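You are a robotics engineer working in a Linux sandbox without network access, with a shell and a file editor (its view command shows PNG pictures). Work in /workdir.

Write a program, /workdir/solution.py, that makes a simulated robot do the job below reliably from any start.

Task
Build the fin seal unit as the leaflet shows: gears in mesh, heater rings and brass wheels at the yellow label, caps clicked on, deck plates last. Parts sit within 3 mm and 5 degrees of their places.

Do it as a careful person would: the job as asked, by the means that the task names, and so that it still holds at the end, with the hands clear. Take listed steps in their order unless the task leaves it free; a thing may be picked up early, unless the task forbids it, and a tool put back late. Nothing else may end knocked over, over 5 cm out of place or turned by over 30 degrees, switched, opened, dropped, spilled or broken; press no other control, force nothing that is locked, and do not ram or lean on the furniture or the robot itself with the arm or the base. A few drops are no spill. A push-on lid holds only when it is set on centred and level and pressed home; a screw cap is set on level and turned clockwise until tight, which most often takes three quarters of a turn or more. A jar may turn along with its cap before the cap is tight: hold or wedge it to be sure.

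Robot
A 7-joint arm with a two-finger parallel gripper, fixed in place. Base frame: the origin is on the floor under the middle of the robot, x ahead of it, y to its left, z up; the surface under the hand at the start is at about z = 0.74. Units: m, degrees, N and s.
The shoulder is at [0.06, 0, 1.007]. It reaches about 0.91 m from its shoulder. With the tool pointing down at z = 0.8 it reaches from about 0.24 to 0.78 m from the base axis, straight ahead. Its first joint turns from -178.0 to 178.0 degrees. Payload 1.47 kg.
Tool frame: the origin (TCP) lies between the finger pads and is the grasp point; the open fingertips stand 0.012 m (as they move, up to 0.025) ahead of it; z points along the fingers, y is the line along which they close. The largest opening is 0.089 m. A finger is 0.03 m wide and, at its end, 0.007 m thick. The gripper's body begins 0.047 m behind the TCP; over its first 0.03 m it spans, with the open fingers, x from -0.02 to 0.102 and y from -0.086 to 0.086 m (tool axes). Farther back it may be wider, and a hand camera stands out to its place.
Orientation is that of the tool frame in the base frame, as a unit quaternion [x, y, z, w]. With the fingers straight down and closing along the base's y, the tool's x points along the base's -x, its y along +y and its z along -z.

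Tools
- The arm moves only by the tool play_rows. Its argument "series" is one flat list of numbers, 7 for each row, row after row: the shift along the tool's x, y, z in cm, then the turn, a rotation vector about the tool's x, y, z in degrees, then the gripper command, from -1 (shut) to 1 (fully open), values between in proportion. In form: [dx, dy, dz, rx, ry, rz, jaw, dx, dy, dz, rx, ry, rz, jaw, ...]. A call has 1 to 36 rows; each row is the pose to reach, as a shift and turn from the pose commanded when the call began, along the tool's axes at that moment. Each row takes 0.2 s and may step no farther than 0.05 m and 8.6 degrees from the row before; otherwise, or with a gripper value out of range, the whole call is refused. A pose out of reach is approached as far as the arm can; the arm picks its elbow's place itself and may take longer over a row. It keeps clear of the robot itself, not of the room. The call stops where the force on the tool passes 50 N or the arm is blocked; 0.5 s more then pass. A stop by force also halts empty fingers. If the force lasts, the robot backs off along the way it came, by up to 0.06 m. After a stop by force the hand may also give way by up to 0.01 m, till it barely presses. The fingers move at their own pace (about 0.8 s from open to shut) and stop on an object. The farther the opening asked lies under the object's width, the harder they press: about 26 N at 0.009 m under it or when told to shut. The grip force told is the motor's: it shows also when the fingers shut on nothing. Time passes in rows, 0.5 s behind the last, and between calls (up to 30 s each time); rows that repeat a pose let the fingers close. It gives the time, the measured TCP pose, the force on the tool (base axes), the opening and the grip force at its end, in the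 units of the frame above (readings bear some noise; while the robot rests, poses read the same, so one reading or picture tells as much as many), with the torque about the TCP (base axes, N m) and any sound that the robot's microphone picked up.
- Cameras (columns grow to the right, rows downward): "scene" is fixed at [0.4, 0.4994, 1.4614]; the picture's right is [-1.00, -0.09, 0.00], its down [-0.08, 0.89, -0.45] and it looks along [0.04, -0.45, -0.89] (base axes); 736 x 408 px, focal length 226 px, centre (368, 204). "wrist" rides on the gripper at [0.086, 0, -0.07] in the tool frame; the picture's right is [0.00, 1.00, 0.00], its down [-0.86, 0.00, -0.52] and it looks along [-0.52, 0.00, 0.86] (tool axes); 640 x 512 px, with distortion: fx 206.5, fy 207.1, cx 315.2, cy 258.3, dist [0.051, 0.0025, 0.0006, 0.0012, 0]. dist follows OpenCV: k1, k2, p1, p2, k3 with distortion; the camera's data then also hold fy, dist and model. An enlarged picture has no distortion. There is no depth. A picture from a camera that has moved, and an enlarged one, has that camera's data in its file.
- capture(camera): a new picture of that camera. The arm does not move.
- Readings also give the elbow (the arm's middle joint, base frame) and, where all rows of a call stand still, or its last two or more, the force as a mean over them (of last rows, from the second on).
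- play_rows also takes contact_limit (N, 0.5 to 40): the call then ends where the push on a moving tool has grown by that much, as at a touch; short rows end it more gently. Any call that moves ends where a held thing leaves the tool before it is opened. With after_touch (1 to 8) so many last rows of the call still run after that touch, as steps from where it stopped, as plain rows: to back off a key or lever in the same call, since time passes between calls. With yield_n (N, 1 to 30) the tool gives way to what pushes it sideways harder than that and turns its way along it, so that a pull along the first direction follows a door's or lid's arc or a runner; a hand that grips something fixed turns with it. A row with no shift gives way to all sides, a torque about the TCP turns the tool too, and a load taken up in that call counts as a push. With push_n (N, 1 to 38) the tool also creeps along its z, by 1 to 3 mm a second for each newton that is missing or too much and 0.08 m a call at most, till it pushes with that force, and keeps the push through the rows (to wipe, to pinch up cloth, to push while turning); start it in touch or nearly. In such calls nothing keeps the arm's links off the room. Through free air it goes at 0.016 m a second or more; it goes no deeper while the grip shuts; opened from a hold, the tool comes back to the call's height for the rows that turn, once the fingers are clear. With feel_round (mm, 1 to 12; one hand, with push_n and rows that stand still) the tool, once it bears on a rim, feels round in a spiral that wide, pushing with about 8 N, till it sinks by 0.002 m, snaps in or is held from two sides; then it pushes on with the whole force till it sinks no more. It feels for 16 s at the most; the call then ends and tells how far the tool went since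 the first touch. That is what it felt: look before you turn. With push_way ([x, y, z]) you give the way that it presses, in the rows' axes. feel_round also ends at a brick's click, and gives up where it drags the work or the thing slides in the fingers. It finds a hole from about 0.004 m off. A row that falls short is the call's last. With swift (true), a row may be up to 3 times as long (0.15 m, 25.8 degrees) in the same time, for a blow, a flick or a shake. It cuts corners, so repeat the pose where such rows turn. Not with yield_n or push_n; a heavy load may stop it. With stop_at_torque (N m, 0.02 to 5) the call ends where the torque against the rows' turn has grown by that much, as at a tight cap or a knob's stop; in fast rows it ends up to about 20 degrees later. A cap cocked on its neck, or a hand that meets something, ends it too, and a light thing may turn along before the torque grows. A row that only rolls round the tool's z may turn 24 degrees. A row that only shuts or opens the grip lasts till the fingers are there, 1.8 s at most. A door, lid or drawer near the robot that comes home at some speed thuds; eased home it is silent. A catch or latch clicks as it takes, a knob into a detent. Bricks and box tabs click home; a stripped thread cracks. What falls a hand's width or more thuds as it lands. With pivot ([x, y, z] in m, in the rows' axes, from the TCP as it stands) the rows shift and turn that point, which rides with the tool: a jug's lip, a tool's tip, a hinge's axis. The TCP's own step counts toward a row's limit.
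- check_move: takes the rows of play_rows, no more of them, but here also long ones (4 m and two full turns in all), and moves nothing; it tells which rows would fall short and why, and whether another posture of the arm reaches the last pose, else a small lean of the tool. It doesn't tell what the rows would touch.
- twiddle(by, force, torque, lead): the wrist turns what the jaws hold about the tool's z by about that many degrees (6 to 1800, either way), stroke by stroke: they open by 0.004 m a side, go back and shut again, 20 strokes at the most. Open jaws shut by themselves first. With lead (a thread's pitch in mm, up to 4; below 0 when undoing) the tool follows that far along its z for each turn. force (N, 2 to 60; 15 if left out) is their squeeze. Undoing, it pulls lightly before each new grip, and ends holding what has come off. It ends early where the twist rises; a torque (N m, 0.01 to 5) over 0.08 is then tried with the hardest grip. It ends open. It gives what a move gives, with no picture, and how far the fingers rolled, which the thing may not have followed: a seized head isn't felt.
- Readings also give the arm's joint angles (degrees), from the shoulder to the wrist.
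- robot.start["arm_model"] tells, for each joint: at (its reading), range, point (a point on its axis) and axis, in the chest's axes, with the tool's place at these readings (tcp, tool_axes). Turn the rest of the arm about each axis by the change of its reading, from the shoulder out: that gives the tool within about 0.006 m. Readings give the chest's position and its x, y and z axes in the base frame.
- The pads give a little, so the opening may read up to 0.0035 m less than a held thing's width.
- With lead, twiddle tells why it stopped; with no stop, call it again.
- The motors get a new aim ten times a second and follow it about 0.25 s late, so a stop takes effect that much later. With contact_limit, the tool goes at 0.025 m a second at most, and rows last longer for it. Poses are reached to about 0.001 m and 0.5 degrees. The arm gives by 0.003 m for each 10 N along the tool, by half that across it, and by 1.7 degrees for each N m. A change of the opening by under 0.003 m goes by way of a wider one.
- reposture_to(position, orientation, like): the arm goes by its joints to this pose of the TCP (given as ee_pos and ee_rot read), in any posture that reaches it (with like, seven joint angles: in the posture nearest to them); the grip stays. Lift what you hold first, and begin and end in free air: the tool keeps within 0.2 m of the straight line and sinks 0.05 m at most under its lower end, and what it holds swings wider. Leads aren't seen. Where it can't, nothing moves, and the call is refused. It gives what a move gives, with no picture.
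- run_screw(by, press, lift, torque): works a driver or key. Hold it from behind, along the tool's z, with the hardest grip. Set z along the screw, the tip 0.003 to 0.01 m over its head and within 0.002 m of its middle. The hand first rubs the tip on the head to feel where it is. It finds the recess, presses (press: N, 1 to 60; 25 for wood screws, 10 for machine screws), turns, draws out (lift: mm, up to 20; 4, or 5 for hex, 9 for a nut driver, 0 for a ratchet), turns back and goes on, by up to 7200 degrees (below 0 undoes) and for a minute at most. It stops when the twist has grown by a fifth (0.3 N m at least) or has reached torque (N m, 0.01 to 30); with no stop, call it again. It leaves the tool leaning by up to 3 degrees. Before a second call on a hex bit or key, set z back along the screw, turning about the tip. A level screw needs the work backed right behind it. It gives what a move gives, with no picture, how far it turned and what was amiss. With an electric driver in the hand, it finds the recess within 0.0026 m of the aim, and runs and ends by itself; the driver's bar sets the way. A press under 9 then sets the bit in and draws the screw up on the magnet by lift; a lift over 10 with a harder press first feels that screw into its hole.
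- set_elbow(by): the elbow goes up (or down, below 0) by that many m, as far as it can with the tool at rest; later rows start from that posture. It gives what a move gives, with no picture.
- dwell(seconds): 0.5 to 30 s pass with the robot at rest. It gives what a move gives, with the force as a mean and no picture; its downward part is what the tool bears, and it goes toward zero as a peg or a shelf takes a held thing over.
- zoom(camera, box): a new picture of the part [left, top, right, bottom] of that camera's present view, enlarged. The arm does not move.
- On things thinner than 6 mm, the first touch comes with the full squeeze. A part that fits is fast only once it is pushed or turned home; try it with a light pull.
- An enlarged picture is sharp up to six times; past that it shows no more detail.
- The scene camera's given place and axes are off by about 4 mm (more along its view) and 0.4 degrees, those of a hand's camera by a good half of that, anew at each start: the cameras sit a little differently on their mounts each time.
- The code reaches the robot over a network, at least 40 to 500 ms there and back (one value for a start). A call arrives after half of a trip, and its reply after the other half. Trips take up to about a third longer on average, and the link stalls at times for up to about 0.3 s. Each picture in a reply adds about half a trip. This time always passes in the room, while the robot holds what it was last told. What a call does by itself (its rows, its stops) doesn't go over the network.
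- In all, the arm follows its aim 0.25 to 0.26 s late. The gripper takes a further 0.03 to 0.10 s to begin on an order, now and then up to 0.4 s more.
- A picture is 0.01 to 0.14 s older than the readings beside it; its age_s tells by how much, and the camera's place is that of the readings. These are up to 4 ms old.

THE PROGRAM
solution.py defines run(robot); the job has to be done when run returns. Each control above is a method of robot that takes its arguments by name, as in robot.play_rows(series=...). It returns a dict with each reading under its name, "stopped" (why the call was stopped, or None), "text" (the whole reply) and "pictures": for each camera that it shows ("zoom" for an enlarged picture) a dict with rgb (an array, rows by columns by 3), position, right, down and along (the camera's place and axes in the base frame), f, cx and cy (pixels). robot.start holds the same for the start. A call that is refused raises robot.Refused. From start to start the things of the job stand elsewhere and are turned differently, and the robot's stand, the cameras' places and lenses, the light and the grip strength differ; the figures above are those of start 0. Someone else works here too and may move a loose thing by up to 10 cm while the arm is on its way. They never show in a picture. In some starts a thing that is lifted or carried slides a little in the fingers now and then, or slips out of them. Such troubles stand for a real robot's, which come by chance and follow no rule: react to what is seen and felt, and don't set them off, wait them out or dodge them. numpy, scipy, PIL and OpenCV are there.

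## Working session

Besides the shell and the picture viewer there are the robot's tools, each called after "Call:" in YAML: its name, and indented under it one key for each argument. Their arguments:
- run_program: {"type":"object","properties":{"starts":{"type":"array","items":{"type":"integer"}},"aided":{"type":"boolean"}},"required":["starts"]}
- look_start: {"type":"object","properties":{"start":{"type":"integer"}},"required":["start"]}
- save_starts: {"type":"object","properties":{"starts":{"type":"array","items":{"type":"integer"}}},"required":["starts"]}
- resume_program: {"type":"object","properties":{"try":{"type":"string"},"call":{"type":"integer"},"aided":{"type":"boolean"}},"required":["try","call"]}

Start 0 reads:
time_s: 0.0
ee_pos: [0.4305, -0.2723, 1.0105]
ee_rot: [0.0, 1.0, 0.0, 0.0]
wrist_force: [-0.2, -0.2, 0.5]
moment: [-0.04, 0.02, -0.01]
width: 0.0888
grasp_force: 0.1
joint angles: [-36.7, -3.3, 0.4, 113.4, 0.0, 69.9, 143.7]
elbow: [0.0898, -0.0228, 1.3029]
chest position: [0.0002, -0.0001, 1.0072]
chest axes: [[1.0, -0.0004, 0.0], [0.0004, 1.0, 0.0], [0.0, 0.0, 1.0]]
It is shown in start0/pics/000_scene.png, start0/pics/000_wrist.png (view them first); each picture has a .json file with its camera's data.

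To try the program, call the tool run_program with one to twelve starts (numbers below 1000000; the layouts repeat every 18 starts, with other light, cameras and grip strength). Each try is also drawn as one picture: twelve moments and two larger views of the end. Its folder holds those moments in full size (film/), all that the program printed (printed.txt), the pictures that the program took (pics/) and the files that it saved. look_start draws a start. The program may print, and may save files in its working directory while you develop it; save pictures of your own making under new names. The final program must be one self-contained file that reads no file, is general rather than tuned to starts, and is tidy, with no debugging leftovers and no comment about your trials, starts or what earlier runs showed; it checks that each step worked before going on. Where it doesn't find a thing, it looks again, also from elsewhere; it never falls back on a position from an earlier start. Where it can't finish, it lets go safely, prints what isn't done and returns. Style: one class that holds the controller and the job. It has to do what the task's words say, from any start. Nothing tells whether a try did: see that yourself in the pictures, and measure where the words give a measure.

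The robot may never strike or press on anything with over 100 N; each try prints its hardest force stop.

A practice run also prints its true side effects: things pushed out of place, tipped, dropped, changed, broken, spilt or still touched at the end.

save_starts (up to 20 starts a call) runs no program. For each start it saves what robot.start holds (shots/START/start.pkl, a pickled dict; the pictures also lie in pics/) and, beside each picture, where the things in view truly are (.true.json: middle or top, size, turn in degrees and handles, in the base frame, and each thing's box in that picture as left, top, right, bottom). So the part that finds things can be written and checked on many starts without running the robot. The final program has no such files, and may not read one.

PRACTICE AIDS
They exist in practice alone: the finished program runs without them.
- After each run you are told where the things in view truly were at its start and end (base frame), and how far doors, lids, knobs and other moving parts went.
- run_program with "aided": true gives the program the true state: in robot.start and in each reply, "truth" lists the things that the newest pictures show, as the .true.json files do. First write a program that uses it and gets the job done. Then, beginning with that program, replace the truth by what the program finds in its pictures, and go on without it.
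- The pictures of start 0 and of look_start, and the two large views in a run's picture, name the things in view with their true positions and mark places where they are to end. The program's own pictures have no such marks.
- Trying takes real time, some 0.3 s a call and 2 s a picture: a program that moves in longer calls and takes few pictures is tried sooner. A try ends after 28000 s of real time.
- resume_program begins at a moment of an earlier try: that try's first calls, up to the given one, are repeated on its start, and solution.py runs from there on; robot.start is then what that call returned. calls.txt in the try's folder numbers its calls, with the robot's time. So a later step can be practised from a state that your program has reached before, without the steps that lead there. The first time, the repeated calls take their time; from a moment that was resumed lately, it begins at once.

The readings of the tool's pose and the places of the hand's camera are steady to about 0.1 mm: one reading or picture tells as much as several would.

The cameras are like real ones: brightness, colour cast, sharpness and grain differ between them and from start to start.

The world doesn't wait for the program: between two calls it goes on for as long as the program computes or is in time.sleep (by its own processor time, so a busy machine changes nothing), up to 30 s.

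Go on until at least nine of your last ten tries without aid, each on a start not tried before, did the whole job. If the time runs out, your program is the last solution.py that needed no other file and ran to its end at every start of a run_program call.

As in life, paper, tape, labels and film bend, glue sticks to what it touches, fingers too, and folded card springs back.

```bash
cd /workdir; ls -laR . | head -50; cat start0/pics/*.json; nproc; free -g; python3 -V
```

```text
.:
total 16
drwxr-xr-x  4 agent agent 4096 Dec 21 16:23 .
drwxr-xr-x 22 root  root  4096 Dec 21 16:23 ..
drwxr-xr-x  2 agent agent 4096 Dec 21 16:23 pics
drwxr-xr-x  3 agent agent 4096 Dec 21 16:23 start0

./pics:
total 8
drwxr-xr-x 2 agent agent 4096 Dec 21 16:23 .
drwxr-xr-x 4 agent agent 4096 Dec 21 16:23 ..

./start0:
total 12
drwxr-xr-x 3 agent agent 4096 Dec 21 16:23 .
drwxr-xr-x 4 agent agent 4096 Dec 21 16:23 ..
drwxr-xr-x 2 agent agent 4096 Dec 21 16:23 pics

./start0/pics:
total 756
drwxr-xr-x 2 agent agent   4096 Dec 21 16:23 .
drwxr-xr-x 3 agent agent   4096 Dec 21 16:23 ..
-rw-r--r-- 1 agent agent    195 Jan  1  1970 000_scene.json
-rw-r--r-- 1 agent agent 375414 Jan  1  1970 000_scene.png
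-rw-r--r-- 1 agent agent    272 Jan  1  1970 000_wrist.json
-rw-r--r-- 1 agent agent 378830 Jan  1  1970 000_wrist.png
{"position": [0.4, 0.4994, 1.4614], "right": [-0.9961, -0.0878, 0.0], "down": [-0.0783, 0.8876, -0.4539], "along": [0.0399, -0.4522, -0.891], "f": 226.2, "cx": 368.0, "cy": 204.0, "age_s": 0.062}{"position": [0.3446, -0.2723, 1.0811], "right": [0.0008, 1.0, 0.0008], "down": [0.8557, -0.0011, 0.5175], "along": [0.5175, 0.0003, -0.8557], "f": 206.5, "cx": 315.2, "cy": 258.3, "fy": 207.1, "dist": [0.051, 0.0025, 0.0006, 0.0012, 0], "model": "radial", "age_s": 0.036}2
               total        used        free      shared  buff/cache   available
Mem:               3           0           3           0           0           3
Swap:              0           0           0
Python 3.13.15
```

View /workdir/start0/pics/000_scene.png

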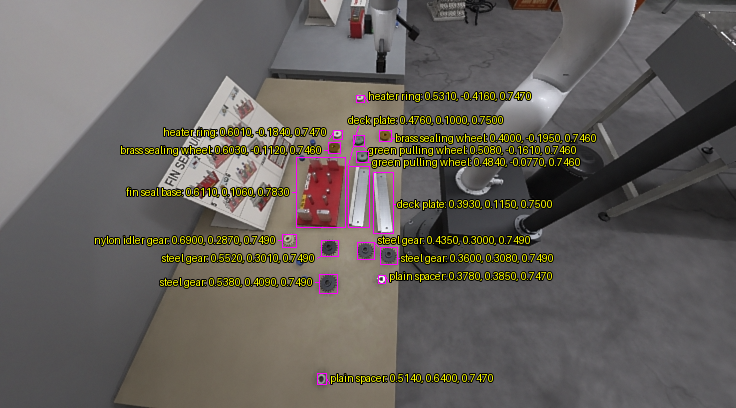

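View /workdir/start0/pics/000_wrist.png

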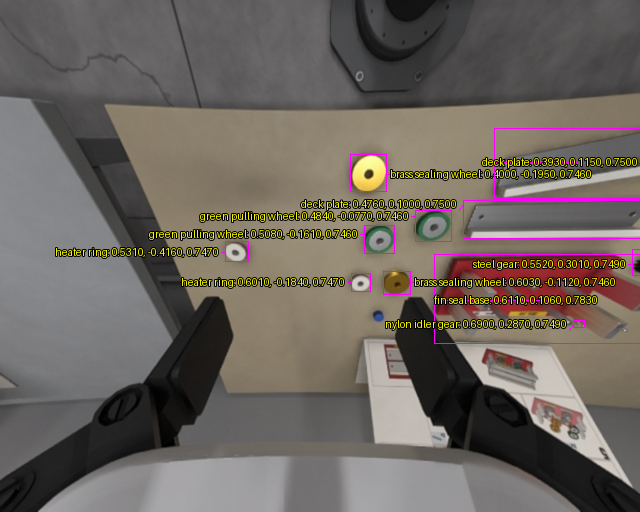

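Call:
save_starts:
  starts: [0,1,2,3,4,5,6,7,8,9,10,11,12,13,14,15,16,17]

```text
shots/0: start.pkl, pics/000_scene.true.json, pics/000_wrist.true.json
shots/1: start.pkl, pics/000_scene.true.json, pics/000_wrist.true.json
shots/2: start.pkl, pics/000_scene.true.json, pics/000_wrist.true.json
shots/3: start.pkl, pics/000_scene.true.json, pics/000_wrist.true.json
shots/4: start.pkl, pics/000_scene.true.json, pics/000_wrist.true.json
shots/5: start.pkl, pics/000_scene.true.json, pics/000_wrist.true.json
shots/6: start.pkl, pics/000_scene.true.json, pics/000_wrist.true.json
shots/7: start.pkl, pics/000_scene.true.json, pics/000_wrist.true.json
shots/8: start.pkl, pics/000_scene.true.json, pics/000_wrist.true.json
shots/9: start.pkl, pics/000_scene.true.json, pics/000_wrist.true.json
shots/10: start.pkl, pics/000_scene.true.json, pics/000_wrist.true.json
shots/11: start.pkl, pics/000_scene.true.json, pics/000_wrist.true.json
shots/12: start.pkl, pics/000_scene.true.json, pics/000_wrist.true.json
shots/13: start.pkl, pics/000_scene.true.json, pics/000_wrist.true.json
shots/14: start.pkl, pics/000_scene.true.json, pics/000_wrist.true.json
shots/15: start.pkl, pics/000_scene.true.json, pics/000_wrist.true.json
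shots/16: start.pkl, pics/000_scene.true.json, pics/000_wrist.true.json
shots/17: start.pkl, pics/000_scene.true.json, pics/000_wrist.true.json
```

Call:
look_start:
  start: 1

```text
time_s: 0.0
ee_pos: [0.4185, -0.1884, 1.1062]
ee_rot: [0.0, 1.0, 0.0, 0.0]
wrist_force: [-0.4, 0.6, -0.4]
moment: [-0.03, 0.0, 0.02]
width: 0.0889
grasp_force: 0.0
joint angles: [-42.0, -14.1, 12.1, 108.5, 3.0, 85.3, 149.6]
elbow: [0.0523, 0.0215, 1.3052]
chest position: [0.0001, -0.0001, 1.007]
chest axes: [[1.0, -0.0004, 0.0], [0.0004, 1.0, 0.0], [0.0, 0.0, 1.0]]
pictures: runs/002_start1/pics/000_scene.png, runs/002_start1/pics/000_wrist.png
```

```bash
cd /workdir; ls -R shots/0 runs; cat shots/0/pics/000_scene.true.json; echo; cat shots/0/pics/000_wrist.true.json; python3 -c "
import pickle
s=pickle.load(open('shots/0/start.pkl','rb'))
for k,v in s.items():
    if k=='pictures':
        for c,p in v.items(): print(c,{a:(b if a!='rgb' else b.shape) for a,b in p.items()})
    else: print(k,':',v)
"
```

```text
runs:
002_start1

runs/002_start1:
pics

runs/002_start1/pics:
000_scene.json
000_scene.png
000_wrist.json
000_wrist.png

shots/0:
pics
start.pkl

shots/0/pics:
000_scene.json
000_scene.png
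000_scene.true.json
000_wrist.json
000_wrist.png
000_wrist.true.json
{"time_s": 0.0, "things": [{"name": "fin seal base", "centre": [0.611, 0.106, 0.783], "size": [0.25, 0.136, 0.087], "yaw": 92.0, "tilt": 0, "foot_top_z": [0.74, 0.827], "box": [296, 157, 345, 227]}, {"name": "steel gear", "centre": [0.435, 0.3, 0.749], "size": [0.054, 0.054, 0.019], "yaw": -90.0, "tilt": 0, "foot_top_z": [0.74, 0.759], "box": [357, 242, 374, 259]}, {"name": "plain spacer", "centre": [0.514, 0.64, 0.747], "size": [0.022, 0.022, 0.014], "yaw": -48.0, "tilt": 0, "foot_top_z": [0.74, 0.754], "box": [317, 373, 326, 384]}, {"name": "green pulling wheel", "centre": [0.508, -0.161, 0.746], "size": [0.049, 0.049, 0.013], "yaw": 45.0, "tilt": 0, "foot_top_z": [0.74, 0.753], "box": [353, 135, 364, 146]}, {"name": "steel gear", "centre": [0.36, 0.308, 0.749], "size": [0.054, 0.054, 0.019], "yaw": 96.0, "tilt": 0, "foot_top_z": [0.74, 0.759], "box": [380, 247, 397, 264]}, {"name": "plain spacer", "centre": [0.378, 0.385, 0.747], "size": [0.022, 0.022, 0.014], "yaw": 127.0, "tilt": 0, "foot_top_z": [0.74, 0.754], "box": [378, 275, 385, 283]}, {"name": "green pulling wheel", "centre": [0.484, -0.077, 0.746], "size": [0.049, 0.049, 0.013], "yaw": 20.0, "tilt": 0, "foot_top_z": [0.74, 0.753], "box": [356, 151, 368, 162]}, {"name": "steel gear", "centre": [0.552, 0.301, 0.749], "size": [0.054, 0.054, 0.019], "yaw": 168.0, "tilt": 0, "foot_top_z": [0.74, 0.759], "box": [321, 240, 338, 256]}, {"name": "heater ring", "centre": [0.531, -0.416, 0.747], "size": [0.035, 0.035, 0.014], "yaw": 105.0, "tilt": 0, "foot_top_z": [0.74, 0.754], "box": [356, 95, 364, 102]}, {"name": "brass sealing wheel", "centre": [0.4, -0.195, 0.746], "size": [0.049, 0.049, 0.013], "yaw": 85.0, "tilt": 0, "foot_top_z": [0.74, 0.753],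 "box": [379, 130, 391, 141]}, {"name": "steel gear", "centre": [0.538, 0.409, 0.749], "size": [0.054, 0.054, 0.019], "yaw": -45.0, "tilt": 0, "foot_top_z": [0.74, 0.759], "box": [319, 274, 337, 293]}, {"name": "heater ring", "centre": [0.601, -0.184, 0.747], "size": [0.035, 0.035, 0.014], "yaw": 82.0, "tilt": 0, "foot_top_z": [0.74, 0.754], "box": [333, 130, 342, 139]}, {"name": "brass sealing wheel", "centre": [0.603, -0.112, 0.746], "size": [0.049, 0.049, 0.013], "yaw": 139.0, "tilt": 0, "foot_top_z": [0.74, 0.753], "box": [328, 142, 340, 153]}, {"name": "nylon idler gear", "centre": [0.69, 0.287, 0.749], "size": [0.044, 0.044, 0.019], "yaw": -78.0, "tilt": 0, "foot_top_z": [0.74, 0.759], "box": [282, 234, 296, 247]}, {"name": "deck plate", "centre": [0.393, 0.115, 0.75], "size": [0.236, 0.05, 0.02], "yaw": -81.0, "tilt": 0, "foot_top_z": [0.74, 0.76], "box": [373, 172, 393, 233]}, {"name": "deck plate", "centre": [0.476, 0.1, 0.75], "size": [0.236, 0.05, 0.02], "yaw": -90.0, "tilt": 0, "foot_top_z": [0.74, 0.76], "box": [348, 166, 369, 227]}]}
{"time_s": 0.0, "things": [{"name": "fin seal base", "centre": [0.611, 0.106, 0.783], "size": [0.25, 0.136, 0.087], "yaw": 92.0, "tilt": 0, "foot_top_z": [0.74, 0.827], "box": [434, 254, 658, 343]}, {"name": "steel gear", "centre": [0.435, 0.3, 0.749], "size": [0.054, 0.054, 0.019], "yaw": -90.0, "tilt": 0, "foot_top_z": [0.74, 0.759]}, {"name": "plain spacer", "centre": [0.514, 0.64, 0.747], "size": [0.022, 0.022, 0.014], "yaw": -48.0, "tilt": 0, "foot_top_z": [0.74, 0.754]}, {"name": "green pulling wheel", "centre": [0.508, -0.161, 0.746], "size": [0.049, 0.049, 0.013], "yaw": 45.0, "tilt": 0, "foot_top_z": [0.74, 0.753], "box": [364, 225, 394, 253]}, {"name": "steel gear", "centre": [0.36, 0.308, 0.749], "size": [0.054, 0.054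, 0.019], "yaw": 96.0, "tilt": 0, "foot_top_z": [0.74, 0.759]}, {"name": "plain spacer", "centre": [0.378, 0.385, 0.747], "size": [0.022, 0.022, 0.014], "yaw": 127.0, "tilt": 0, "foot_top_z": [0.74, 0.754]}, {"name": "green pulling wheel", "centre": [0.484, -0.077, 0.746], "size": [0.049, 0.049, 0.013], "yaw": 20.0, "tilt": 0, "foot_top_z": [0.74, 0.753], "box": [415, 210, 451, 241]}, {"name": "steel gear", "centre": [0.552, 0.301, 0.749], "size": [0.054, 0.054, 0.019], "yaw": 168.0, "tilt": 0, "foot_top_z": [0.74, 0.759], "box": [632, 249, 655, 275]}, {"name": "heater ring", "centre": [0.531, -0.416, 0.747], "size": [0.035, 0.035, 0.014], "yaw": 105.0, "tilt": 0, "foot_top_z": [0.74, 0.754], "box": [225, 241, 248, 261]}, {"name": "brass sealing wheel", "centre": [0.4, -0.195, 0.746], "size": [0.049, 0.049, 0.013], "yaw": 85.0, "tilt": 0, "foot_top_z": [0.74, 0.753], "box": [350, 154, 386, 191]}, {"name": "steel gear", "centre": [0.538, 0.409, 0.749], "size": [0.054, 0.054, 0.019], "yaw": -45.0, "tilt": 0, "foot_top_z": [0.74, 0.759]}, {"name": "heater ring", "centre": [0.601, -0.184, 0.747], "size": [0.035, 0.035, 0.014], "yaw": 82.0, "tilt": 0, "foot_top_z": [0.74, 0.754], "box": [351, 273, 370, 291]}, {"name": "brass sealing wheel", "centre": [0.603, -0.112, 0.746], "size": [0.049, 0.049, 0.013], "yaw": 139.0, "tilt": 0, "foot_top_z": [0.74, 0.753], "box": [383, 271, 410, 294]}, {"name": "nylon idler gear", "centre": [0.69, 0.287, 0.749], "size": [0.044, 0.044, 0.019], "yaw": -78.0, "tilt": 0, "foot_top_z": [0.74, 0.759], "box": [573, 320, 584, 327]}, {"name": "deck plate", "centre": [0.393, 0.115, 0.75], "size": [0.236, 0.05, 0.02], "yaw": -81.0, "tilt": 0, "foot_top_z": [0.74, 0.76], "box": [494, 128, 661, 198]}, {"name": "deck plate", "centre": [0.476, 0.1, 0.75],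 "size": [0.236, 0.05, 0.02], "yaw": -90.0, "tilt": 0, "foot_top_z": [0.74, 0.76], "box": [463, 200, 656, 238]}]}stopped : None
text : time_s: 0.0
ee_pos: [0.4305, -0.2723, 1.0105]
ee_rot: [0.0, 1.0, 0.0, 0.0]
wrist_force: [-0.2, -0.2, 0.5]
moment: [-0.04, 0.02, -0.01]
width: 0.0888
grasp_force: 0.1
joint angles: [-36.7, -3.3, 0.4, 113.4, 0.0, 69.9, 143.7]
elbow: [0.0898, -0.0228, 1.3029]
chest position: [0.0002, -0.0001, 1.0072]
chest axes: [[1.0, -0.0004, 0.0], [0.0004, 1.0, 0.0], [0.0, 0.0, 1.0]]
time_s : 0.0
ee_pos : [0.4305, -0.2723, 1.0105]
ee_rot : [0.0, 1.0, 0.0, 0.0]
wrist_force : [-0.2, -0.2, 0.5]
moment : [-0.04, 0.02, -0.01]
width : 0.0888
grasp_force : 0.1
joint angles : [-36.7, -3.3, 0.4, 113.4, 0.0, 69.9, 143.7]
elbow : [0.0898, -0.0228, 1.3029]
chest position : [0.0002, -0.0001, 1.0072]
chest axes : [[1.0, -0.0004, 0.0], [0.0004, 1.0, 0.0], [0.0, 0.0, 1.0]]
scene {'position': array([0.4   , 0.4994, 1.4614]), 'right': array([-0.9961, -0.0878,  0.    ]), 'down': array([-0.0783,  0.8876, -0.4539]), 'along': array([ 0.0399, -0.4522, -0.891 ]), 'f': 226.2, 'cx': 368.0, 'cy': 204.0, 'age_s': 0.062, 'rgb': (408, 736, 3)}
wrist {'position': array([ 0.3446, -0.2723,  1.0811]), 'right': array([8.e-04, 1.e+00, 8.e-04]), 'down': array([ 0.8557, -0.0011,  0.5175]), 'along': array([ 5.175e-01,  3.000e-04, -8.557e-01]), 'f': 206.5, 'cx': 315.2, 'cy': 258.3, 'fy': 207.1, 'dist': array([0.051 , 0.0025, 0.0006, 0.0012, 0.    ]), 'model': 'radial', 'age_s': 0.036, 'rgb': (512, 640, 3)}
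arm_model : {'at': [-36.73, -3.31, 0.42, 113.43, 0.03, 69.87, 143.71], 'range': [[-175.0, 175.0], [-116.0, 118.0], [-175.0, 175.0], [-3.0, 181.0], [-175.0, 175.0], [-95.0, 178.0], [-175.0, 175.0]], 'point': [[0.06, 0.0, 0.0], [0.06, 0.0, 0.0], [0.0464, 0.0101, 0.2925], [0.0887, -0.0209, 0.2955], [0.3693, -0.2271, 0.2505], [0.3693, -0.2271, 0.2505], [0.4306, -0.2722, 0.1535]], 'axis': [[0.0, 0.0, 1.0], [0.598, 0.8015, 0.0], [-0.0463, 0.0345, 0.9983], [0.5921, 0.8059, -0.0004], [0.7566, -0.5561, -0.3441], [0.5922, 0.8058, 0.0], [0.0001, -0.0001, -1.0]], 'slides': [False, False, False, False, False, False, False], 'tcp': [0.4306, -0.2722, 0.0037], 'tool_axes': [[-1.0, 0.0004, -0.0001], [0.0004, 1.0, -0.0001], [0.0001, -0.0001, -1.0]]}
```

View /workdir/runs/002_start1/pics/000_scene.png

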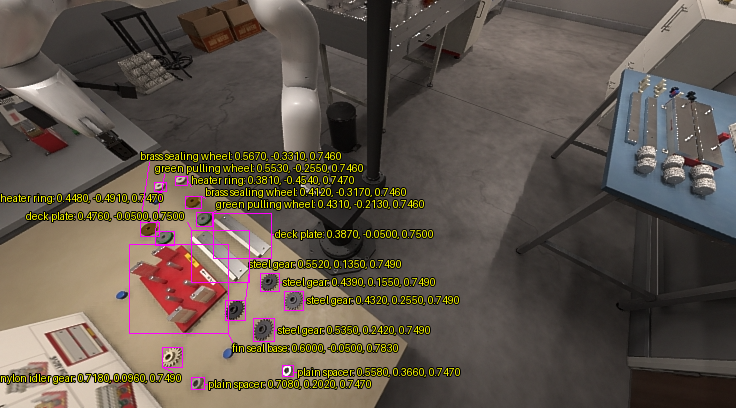

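View /workdir/runs/002_start1/pics/000_wrist.png

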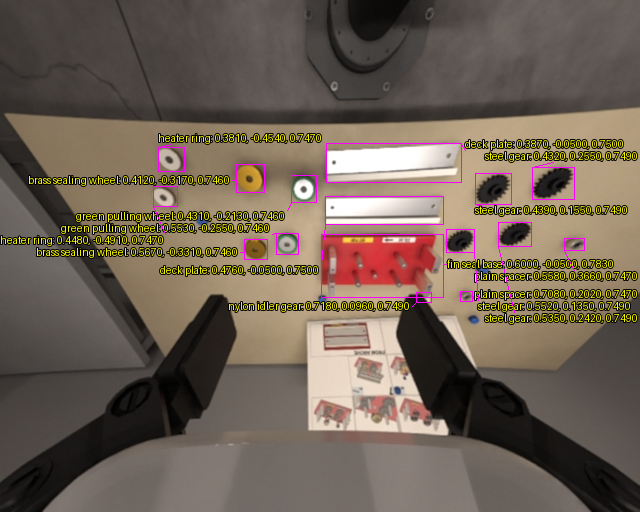

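```bash
cd /workdir; python3 -c "
import json,pickle
for i in range(18):
    s=pickle.load(open(f'shots/{i}/start.pkl','rb'))
    t=json.load(open(f'shots/{i}/pics/000_scene.true.json'))['things']
    t2=json.load(open(f'shots/{i}/pics/000_wrist.true.json'))['things']
    print(i,len(t),len(t2),s['ee_pos'],s['ee_rot'],s['chest position'],s['pictures']['scene']['position'],s['pictures']['scene']['f'],s['pictures']['scene']['rgb'].shape,s['pictures']['wrist']['f'],s['pictures']['wrist']['rgb'].shape)
    print('    ',' '.join(f\"{x['name'][:7]}({x['centre'][0]:.2f},{x['centre'][1]:.2f}\"+(f\",{x['yaw']:.0f}\" if x['name'][0] in 'fd' else '')+')' for x in sorted(t,key=lambda x:x['name'])), t[0]['size'],t[0]['foot_top_z'])
"
python3 -c "
from PIL import Image
for cam,(w,h) in (('scene',(736,408)),('wrist',(640,512))):
  for k in range(3):
    im=Image.new('RGB',(w*2,h*3))
    for j in range(6):
        im.paste(Image.open(f'/workdir/shots/{k*6+j}/pics/000_{cam}.png'),((j%2)*w,(j//2)*h))
    im.save(f'/workdir/pics/{cam}{k}.png')
"
```

```text
0 16 16 [0.4305, -0.2723, 1.0105] [0.0, 1.0, 0.0, 0.0] [0.0002, -0.0001, 1.0072] [0.4    0.4994 1.4614] 226.2 (408, 736, 3) 206.5 (512, 640, 3)
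     brass s(0.40,-0.20) brass s(0.60,-0.11) deck pl(0.39,0.12,-81) deck pl(0.48,0.10,-90) fin sea(0.61,0.11,92) green p(0.51,-0.16) green p(0.48,-0.08) heater (0.53,-0.42) heater (0.60,-0.18) nylon i(0.69,0.29) plain s(0.51,0.64) plain s(0.38,0.39) steel g(0.43,0.30) steel g(0.36,0.31) steel g(0.55,0.30) steel g(0.54,0.41) [0.25, 0.136, 0.087] [0.74, 0.827]
1 16 16 [0.4185, -0.1884, 1.1062] [0.0, 1.0, 0.0, 0.0] [0.0001, -0.0001, 1.007] [0.3994 0.4997 1.461 ] 218.8 (408, 736, 3) 206.5 (512, 640, 3)
     brass s(0.41,-0.32) brass s(0.57,-0.33) deck pl(0.39,-0.05,-88) deck pl(0.48,-0.05,-90) fin sea(0.60,-0.05,-90) green p(0.43,-0.21) green p(0.55,-0.26) heater (0.38,-0.45) heater (0.45,-0.49) nylon i(0.72,0.10) plain s(0.56,0.37) plain s(0.71,0.20) steel g(0.44,0.15) steel g(0.43,0.26) steel g(0.55,0.14) steel g(0.54,0.24) [0.25, 0.136, 0.087] [0.74, 0.827]
2 16 16 [0.4666, 0.1547, 1.0127] [0.0, 1.0, 0.0, 0.0] [-0.0001, 0.0, 1.0069] [ 0.2215 -0.4995  1.3011] 235.6 (408, 736, 3) 206.5 (512, 640, 3)
     brass s(0.49,-0.34) brass s(0.49,-0.42) deck pl(0.45,-0.16,-91) deck pl(0.53,-0.13,-93) fin sea(0.67,-0.12,-99) green p(0.40,-0.34) green p(0.58,-0.31) heater (0.45,-0.50) heater (0.64,-0.48) nylon i(0.69,0.07) plain s(0.41,0.22) plain s(0.44,0.34) steel g(0.46,0.05) steel g(0.48,0.20) steel g(0.59,0.07) steel g(0.61,0.23) [0.25, 0.136, 0.087] [0.74, 0.827]
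3 16 16 [0.226, 0.4776, 1.0806] [0.0, 1.0, 0.0, 0.0] [-0.0001, -0.0001, 1.0069] [ 0.4    -0.6491  1.4617] 281.4 (408, 736, 3) 206.5 (512, 640, 3)
     brass s(0.68,-0.06) brass s(0.71,0.04) deck pl(0.44,0.09,-45) deck pl(0.50,0.15,-41) fin sea(0.59,0.31,125) green p(0.61,0.00) green p(0.65,0.11) heater (0.73,-0.21) heater (0.79,-0.07) nylon i(0.42,0.45) plain s(0.16,0.57) plain s(0.46,0.41) steel g(0.30,0.31) steel g(0.20,0.47) steel g(0.37,0.38) steel g(0.31,0.51) [0.25, 0.136, 0.087] [0.74, 0.827]
4 16 16 [0.4723, -0.2019, 1.0095] [0.0, 1.0, 0.0, 0.0] [0.0, 0.0002, 1.0071] [0.0507 0.6494 1.4617] 315.8 (408, 736, 3) 206.5 (512, 640, 3)
     brass s(0.46,-0.44) brass s(0.58,-0.50) deck pl(0.38,-0.20,-90) deck pl(0.47,-0.19,-84) fin sea(0.61,-0.20,-90) green p(0.38,-0.39) green p(0.55,-0.41) heater (0.50,-0.56) heater (0.49,-0.63) nylon i(0.63,0.06) plain s(0.55,0.28) plain s(0.53,0.24) steel g(0.42,-0.02) steel g(0.44,0.07) steel g(0.55,-0.02) steel g(0.55,0.16) [0.25, 0.136, 0.087] [0.74, 0.827]
5 16 16 [0.4202, 0.1483, 1.0506] [0.0, 1.0, 0.0, 0.0] [0.0, 0.0001, 1.0071] [0.3997 0.6494 1.3014] 218.8 (408, 736, 3) 206.5 (512, 640, 3)
     brass s(0.62,0.10) brass s(0.69,0.25) deck pl(0.34,0.27,-44) deck pl(0.41,0.34,-45) fin sea(0.53,0.43,-54) green p(0.51,0.17) green p(0.58,0.23) heater (0.73,0.05) heater (0.86,0.11) nylon i(0.41,0.66) plain s(0.16,0.44) plain s(0.10,0.67) steel g(0.23,0.41) steel g(0.15,0.52) steel g(0.36,0.55) steel g(0.28,0.50) [0.25, 0.136, 0.087] [0.74, 0.827]
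6 16 16 [0.4575, -0.1796, 1.0138] [0.0, 1.0, 0.0, 0.0] [-0.0001, -0.0, 1.007] [0.4003 0.4992 1.3017] 263.2 (408, 736, 3) 206.5 (512, 640, 3)
     brass s(0.52,-0.36) brass s(0.61,-0.37) deck pl(0.43,-0.03,-94) deck pl(0.52,-0.08,-87) fin sea(0.67,-0.03,-74) green p(0.42,-0.33) green p(0.50,-0.27) heater (0.52,-0.43) heater (0.65,-0.50) nylon i(0.76,0.19) plain s(0.68,0.19) plain s(0.62,0.38) steel g(0.44,0.18) steel g(0.43,0.29) steel g(0.56,0.15) steel g(0.54,0.28) [0.25, 0.136, 0.087] [0.74, 0.827]
7 16 16 [0.4172, 0.2007, 1.0179] [0.0, 1.0, 0.0, 0.0] [0.0001, 0.0, 1.0072] [0.3998 0.4996 1.4613] 302.8 (408, 736, 3) 206.5 (512, 640, 3)
     brass s(0.53,0.09) brass s(0.59,0.17) deck pl(0.27,0.26,-44) deck pl(0.35,0.31,-47) fin sea(0.45,0.46,136) green p(0.48,0.15) green p(0.55,0.28) heater (0.75,0.02) heater (0.67,0.22) nylon i(0.31,0.60) plain s(0.06,0.53) plain s(0.01,0.49) steel g(0.15,0.40) steel g(0.14,0.52) steel g(0.25,0.53) steel g(0.20,0.60) [0.25, 0.136, 0.087] [0.74, 0.827]
8 16 16 [0.3996, 0.2468, 1.0526] [0.0, 1.0, 0.0, 0.0] [-0.0002, 0.0001, 1.0069] [ 0.0523 -0.6495  1.4613] 219.4 (408, 736, 3) 206.5 (512, 640, 3)
     brass s(0.47,-0.39) brass s(0.66,-0.34) deck pl(0.44,-0.05,-100) deck pl(0.54,-0.04,-90) fin sea(0.65,-0.04,-89) green p(0.46,-0.27) green p(0.54,-0.27) heater (0.49,-0.47) heater (0.57,-0.48) nylon i(0.72,0.17) plain s(0.58,0.29) plain s(0.78,0.22) steel g(0.45,0.13) steel g(0.47,0.34) steel g(0.65,0.16) steel g(0.57,0.15) [0.25, 0.136, 0.087] [0.74, 0.827]
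9 16 16 [0.4627, 0.0155, 1.0032] [0.001, 1.0, 0.0, 0.001] [-0.0001, -0.0002, 1.0069] [0.0504 0.4993 1.3015] 255.0 (408, 736, 3) 206.5 (512, 640, 3)
     brass s(0.48,-0.36) brass s(0.61,-0.38) deck pl(0.48,-0.04,-83) deck pl(0.58,-0.09,-92) fin sea(0.73,-0.06,-98) green p(0.48,-0.25) green p(0.61,-0.28) heater (0.51,-0.51) heater (0.66,-0.55) nylon i(0.79,0.16) plain s(0.48,0.35) plain s(0.50,0.20) steel g(0.54,0.15) steel g(0.52,0.27) steel g(0.64,0.14) steel g(0.64,0.25) [0.25, 0.136, 0.087] [0.74, 0.827]
10 16 16 [0.4432, -0.1468, 1.0423] [0.0, 1.0, 0.0, 0.0] [-0.0, 0.0, 1.0068] [0.2207 0.4993 1.3017] 288.3 (408, 736, 3) 206.5 (512, 640, 3)
     brass s(0.46,-0.36) brass s(0.61,-0.36) deck pl(0.38,-0.01,-94) deck pl(0.49,-0.01,-92) fin sea(0.64,-0.01,82) green p(0.41,-0.27) green p(0.53,-0.20) heater (0.39,-0.42) heater (0.53,-0.40) nylon i(0.65,0.17) plain s(0.39,0.27) plain s(0.50,0.24) steel g(0.42,0.20) steel g(0.46,0.41) steel g(0.57,0.19) steel g(0.60,0.35) [0.25, 0.136, 0.087] [0.74, 0.827]
11 16 16 [0.4617, 0.0128, 1.0047] [0.001, 1.0, 0.0, 0.0] [-0.0001, 0.0001, 1.007] [ 0.3998 -0.4994  1.3014] 231.6 (408, 736, 3) 206.5 (512, 640, 3)
     brass s(0.38,-0.35) brass s(0.47,-0.38) deck pl(0.40,-0.11,-91) deck pl(0.47,-0.08,-88) fin sea(0.62,-0.11,-92) green p(0.46,-0.29) green p(0.53,-0.29) heater (0.42,-0.52) heater (0.55,-0.47) nylon i(0.71,0.15) plain s(0.42,0.24) plain s(0.77,0.23) steel g(0.38,0.10) steel g(0.34,0.22) steel g(0.56,0.08) steel g(0.56,0.18) [0.25, 0.136, 0.087] [0.74, 0.827]
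12 16 16 [0.4384, -0.1482, 1.0215] [0.001, 1.0, 0.0, 0.0] [-0.0001, -0.0001, 1.0071] [0.2198 0.4992 1.4615] 315.9 (408, 736, 3) 206.5 (512, 640, 3)
     brass s(0.50,-0.47) brass s(0.51,-0.33) deck pl(0.43,-0.15,-88) deck pl(0.54,-0.16,-97) fin sea(0.70,-0.21,88) green p(0.43,-0.34) green p(0.58,-0.35) heater (0.52,-0.61) heater (0.57,-0.42) nylon i(0.65,0.11) plain s(0.69,0.17) plain s(0.51,0.31) steel g(0.46,0.05) steel g(0.46,0.21) steel g(0.69,-0.01) steel g(0.58,0.09) [0.25, 0.136, 0.087] [0.74, 0.827]
13 16 16 [0.4222, 0.3269, 1.0501] [0.0, 1.0, 0.0, 0.0] [-0.0, -0.0, 1.007] [ 0.05   -0.4993  1.4615] 248.2 (408, 736, 3) 206.5 (512, 640, 3)
     brass s(0.52,-0.41) brass s(0.61,-0.37) deck pl(0.49,-0.01,-95) deck pl(0.58,-0.05,-90) fin sea(0.70,-0.07,-94) green p(0.51,-0.23) green p(0.64,-0.28) heater (0.57,-0.53) heater (0.68,-0.44) nylon i(0.68,0.11) plain s(0.69,0.22) plain s(0.57,0.46) steel g(0.51,0.17) steel g(0.47,0.30) steel g(0.62,0.17) steel g(0.61,0.30) [0.25, 0.136, 0.087] [0.74, 0.827]
14 16 16 [0.4371, -0.2916, 1.0565] [0.0, 1.0, 0.0, 0.0] [-0.0001, -0.0001, 1.007] [0.2207 0.4993 1.4613] 271.2 (408, 736, 3) 206.5 (512, 640, 3)
     brass s(0.41,-0.48) brass s(0.54,-0.37) deck pl(0.38,-0.16,-87) deck pl(0.47,-0.12,-89) fin sea(0.59,-0.12,-92) green p(0.44,-0.37) green p(0.53,-0.29) heater (0.43,-0.62) heater (0.57,-0.45) nylon i(0.67,0.13) plain s(0.67,0.20) plain s(0.62,0.05) steel g(0.39,0.09) steel g(0.41,0.22) steel g(0.51,0.10) steel g(0.50,0.19) [0.25, 0.136, 0.087] [0.74, 0.827]
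15 16 16 [0.4726, 0.0287, 1.0128] [0.001, 1.0, 0.0, 0.0] [-0.0001, 0.0, 1.0069] [ 0.2198 -0.649   1.3017] 218.8 (408, 736, 3) 206.5 (512, 640, 3)
     brass s(0.40,-0.35) brass s(0.65,-0.40) deck pl(0.39,-0.01,-94) deck pl(0.47,-0.07,-91) fin sea(0.61,-0.04,-94) green p(0.49,-0.34) green p(0.58,-0.24) heater (0.57,-0.39) heater (0.70,-0.48) nylon i(0.77,0.12) plain s(0.37,0.24) shaft c(0.61,0.24) steel g(0.42,0.16) steel g(0.41,0.31) steel g(0.52,0.15) steel g(0.55,0.26) [0.25, 0.136, 0.087] [0.74, 0.827]
16 16 16 [0.4487, -0.2894, 1.037] [0.0, 1.0, 0.0, 0.001] [-0.0001, -0.0001, 1.0069] [0.3998 0.4991 1.4617] 301.7 (408, 736, 3) 206.5 (512, 640, 3)
     brass s(0.43,-0.40) brass s(0.59,-0.47) deck pl(0.39,-0.14,-92) deck pl(0.48,-0.14,-89) fin sea(0.61,-0.14,-86) green p(0.46,-0.31) green p(0.55,-0.39) heater (0.49,-0.51) heater (0.68,-0.59) nylon i(0.64,0.04) plain s(0.73,0.02) plain s(0.70,0.11) steel g(0.43,0.04) steel g(0.43,0.15) steel g(0.55,0.05) steel g(0.60,0.15) [0.25, 0.136, 0.087] [0.74, 0.827]
17 16 16 [0.3767, -0.3475, 1.0341] [0.0, 1.0, 0.0, 0.001] [-0.0, 0.0, 1.0071] [0.0498 0.4973 1.4595] 287.2 (408, 736, 3) 206.5 (512, 640, 3)
     brass s(0.40,-0.41) brass s(0.55,-0.39) deck pl(0.38,-0.08,-88) deck pl(0.51,-0.09,-91) fin sea(0.67,-0.16,-94) green p(0.42,-0.25) green p(0.53,-0.28) heater (0.50,-0.51) heater (0.64,-0.54) nylon i(0.71,0.08) plain s(0.65,0.27) plain s(0.38,0.26) steel g(0.41,0.11) steel g(0.45,0.24) steel g(0.59,0.06) steel g(0.54,0.20) [0.25, 0.136, 0.087] [0.74, 0.827]
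```

View /workdir/pics/scene0.png

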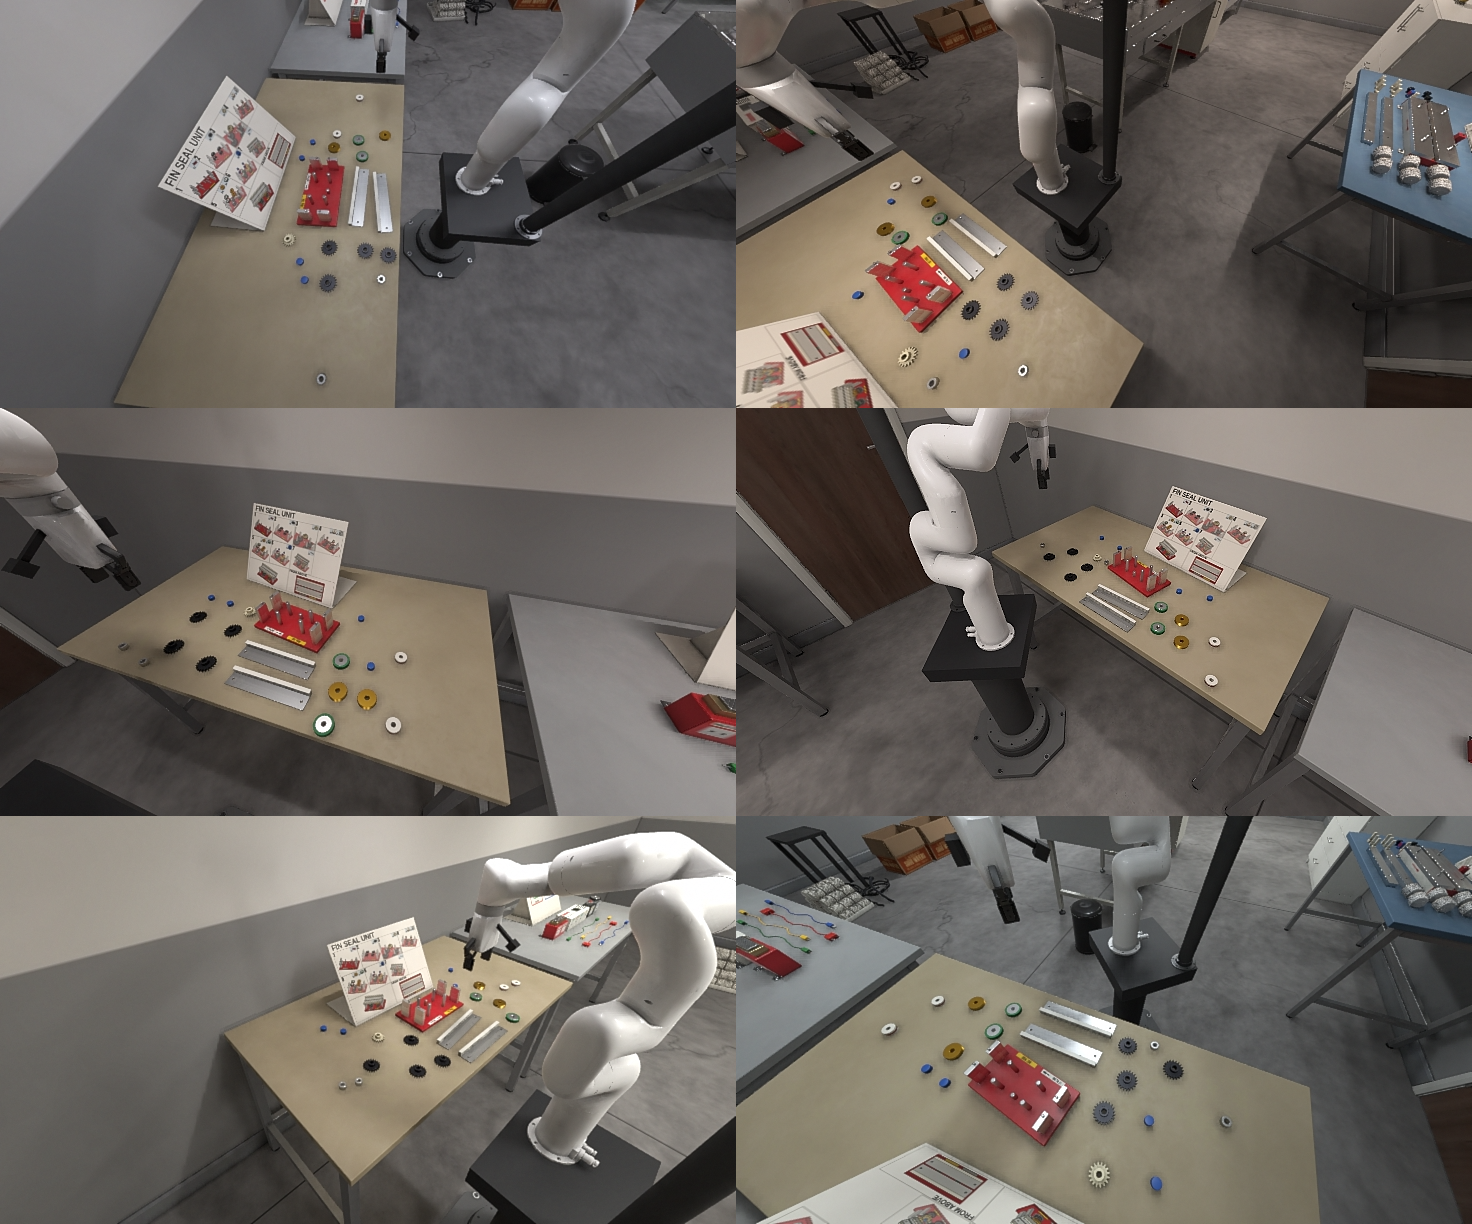

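View /workdir/pics/scene1.png

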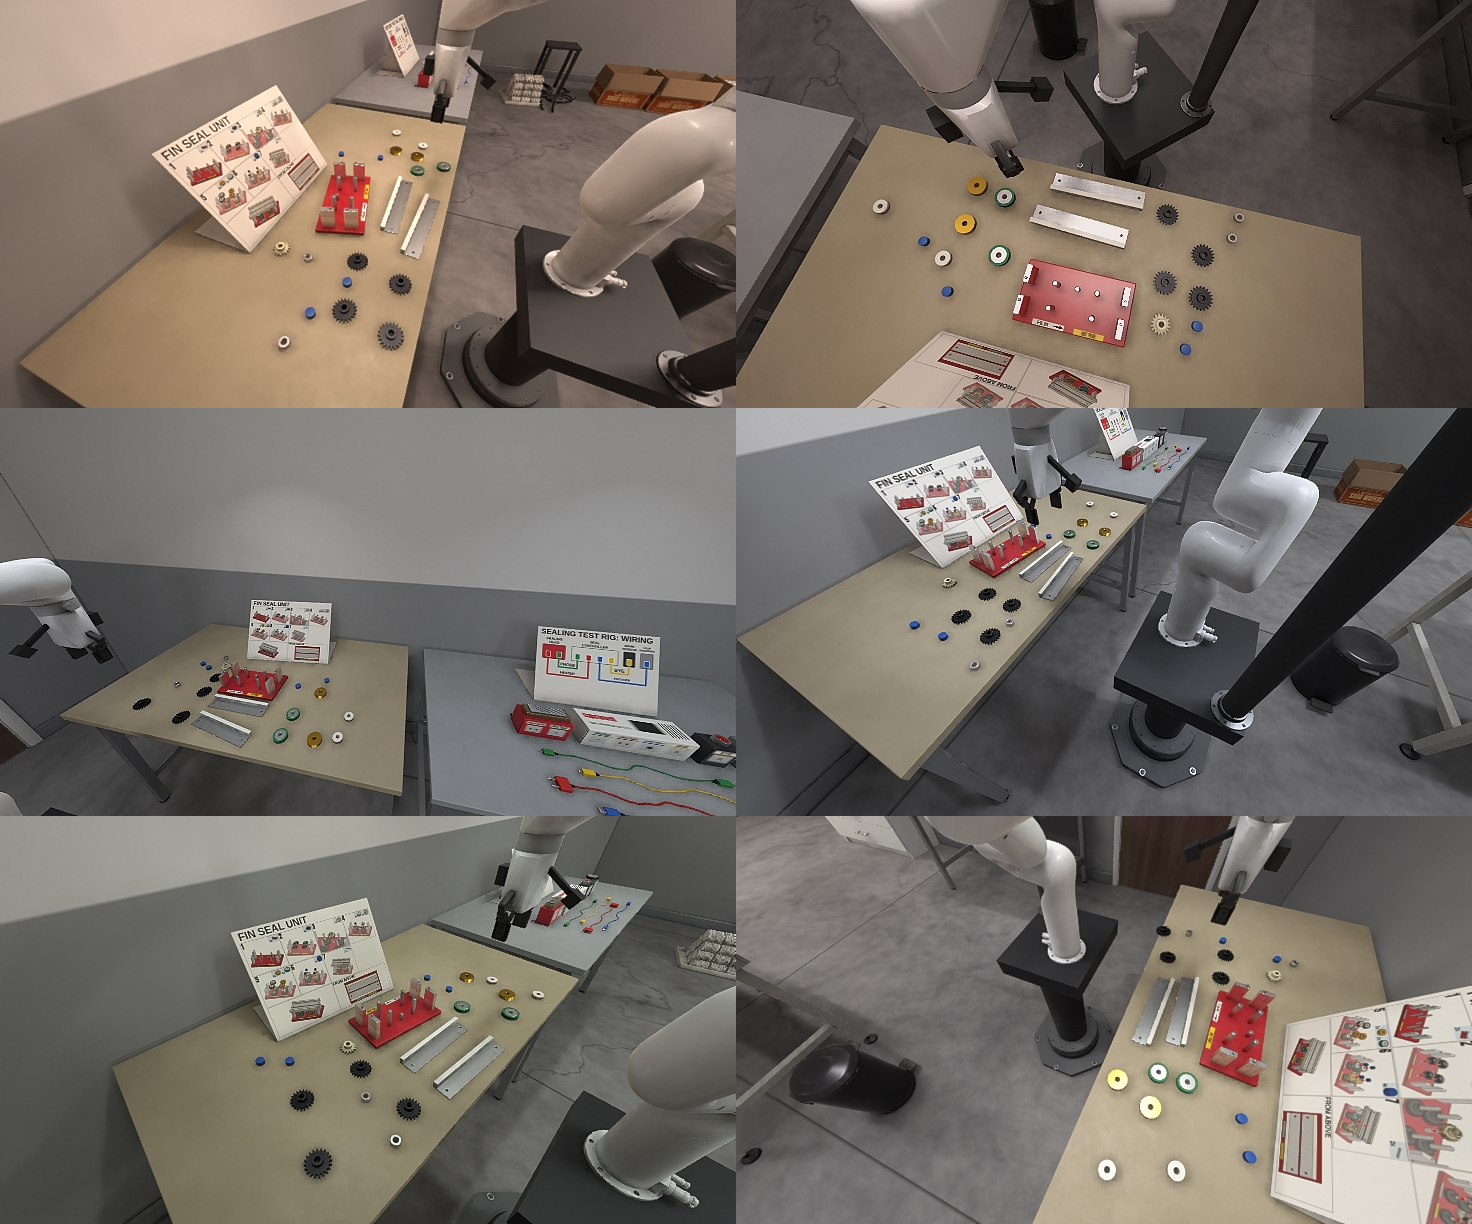

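View /workdir/pics/scene2.png

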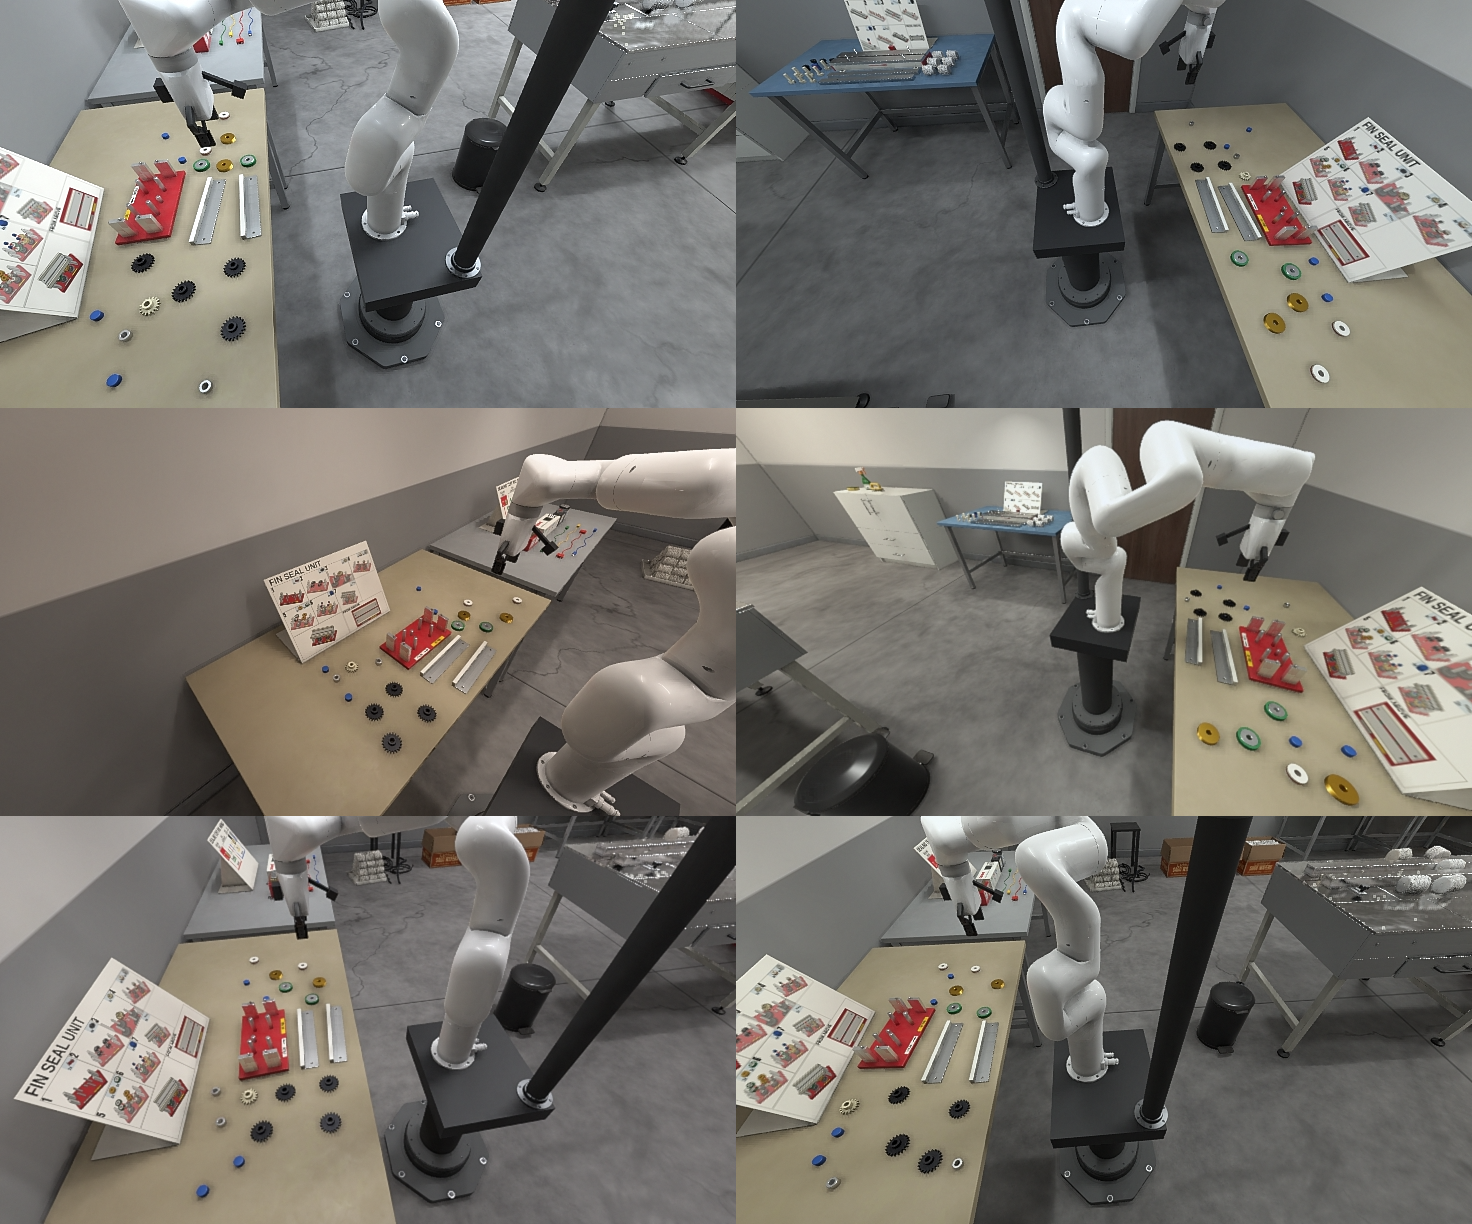

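```bash
cd /workdir; cat > solution.py <<'EOF'
import numpy as np, pickle
from scipy.spatial.transform import Rotation as Rot
from PIL import Image

def pose(r):
    return np.array(r['ee_pos']), Rot.from_quat(r['ee_rot'])

def goto(robot, st, p, R, jaw=1.0):
    p0, R0 = pose(st)
    d = R0.inv().apply(np.array(p)-p0); rv = (R0.inv()*R).as_rotvec(degrees=True)
    n = int(max(np.linalg.norm(d)/0.04, np.linalg.norm(rv)/8, 1))+1
    rows=[]
    for i in range(1,n+1):
        rows += list(d*100*i/n)+list(rv*i/n)+[jaw]
    return robot.play_rows(series=rows)

def run(robot):
    st = robot.start
    print(st.keys())
    print(st.get('truth'))
    z = robot.zoom(camera='scene', box=[240,85,360,205])
    print(z['text'], z['pictures'].keys())
    z = robot.zoom(camera='scene', box=[240,170,360,250])
    down = Rot.from_quat([0,1,0,0])
    st = goto(robot, st, [0.60,-0.12,0.98], down)
    print(st['text'], st['pictures'].keys(), st.keys())
    st = goto(robot, st, [0.66,-0.12,1.0], Rot.from_euler('y',-35,degrees=True)*down)
    print(st['text'])
    z = robot.zoom(camera='wrist', box=[200,100,440,340])
    print(z['text'], {k:v for k,v in z['pictures']['zoom'].items() if k!='rgb'}, z['pictures']['zoom']['rgb'].shape)
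    print(z.get('truth'))
EOF
```

```text
(no output)
```

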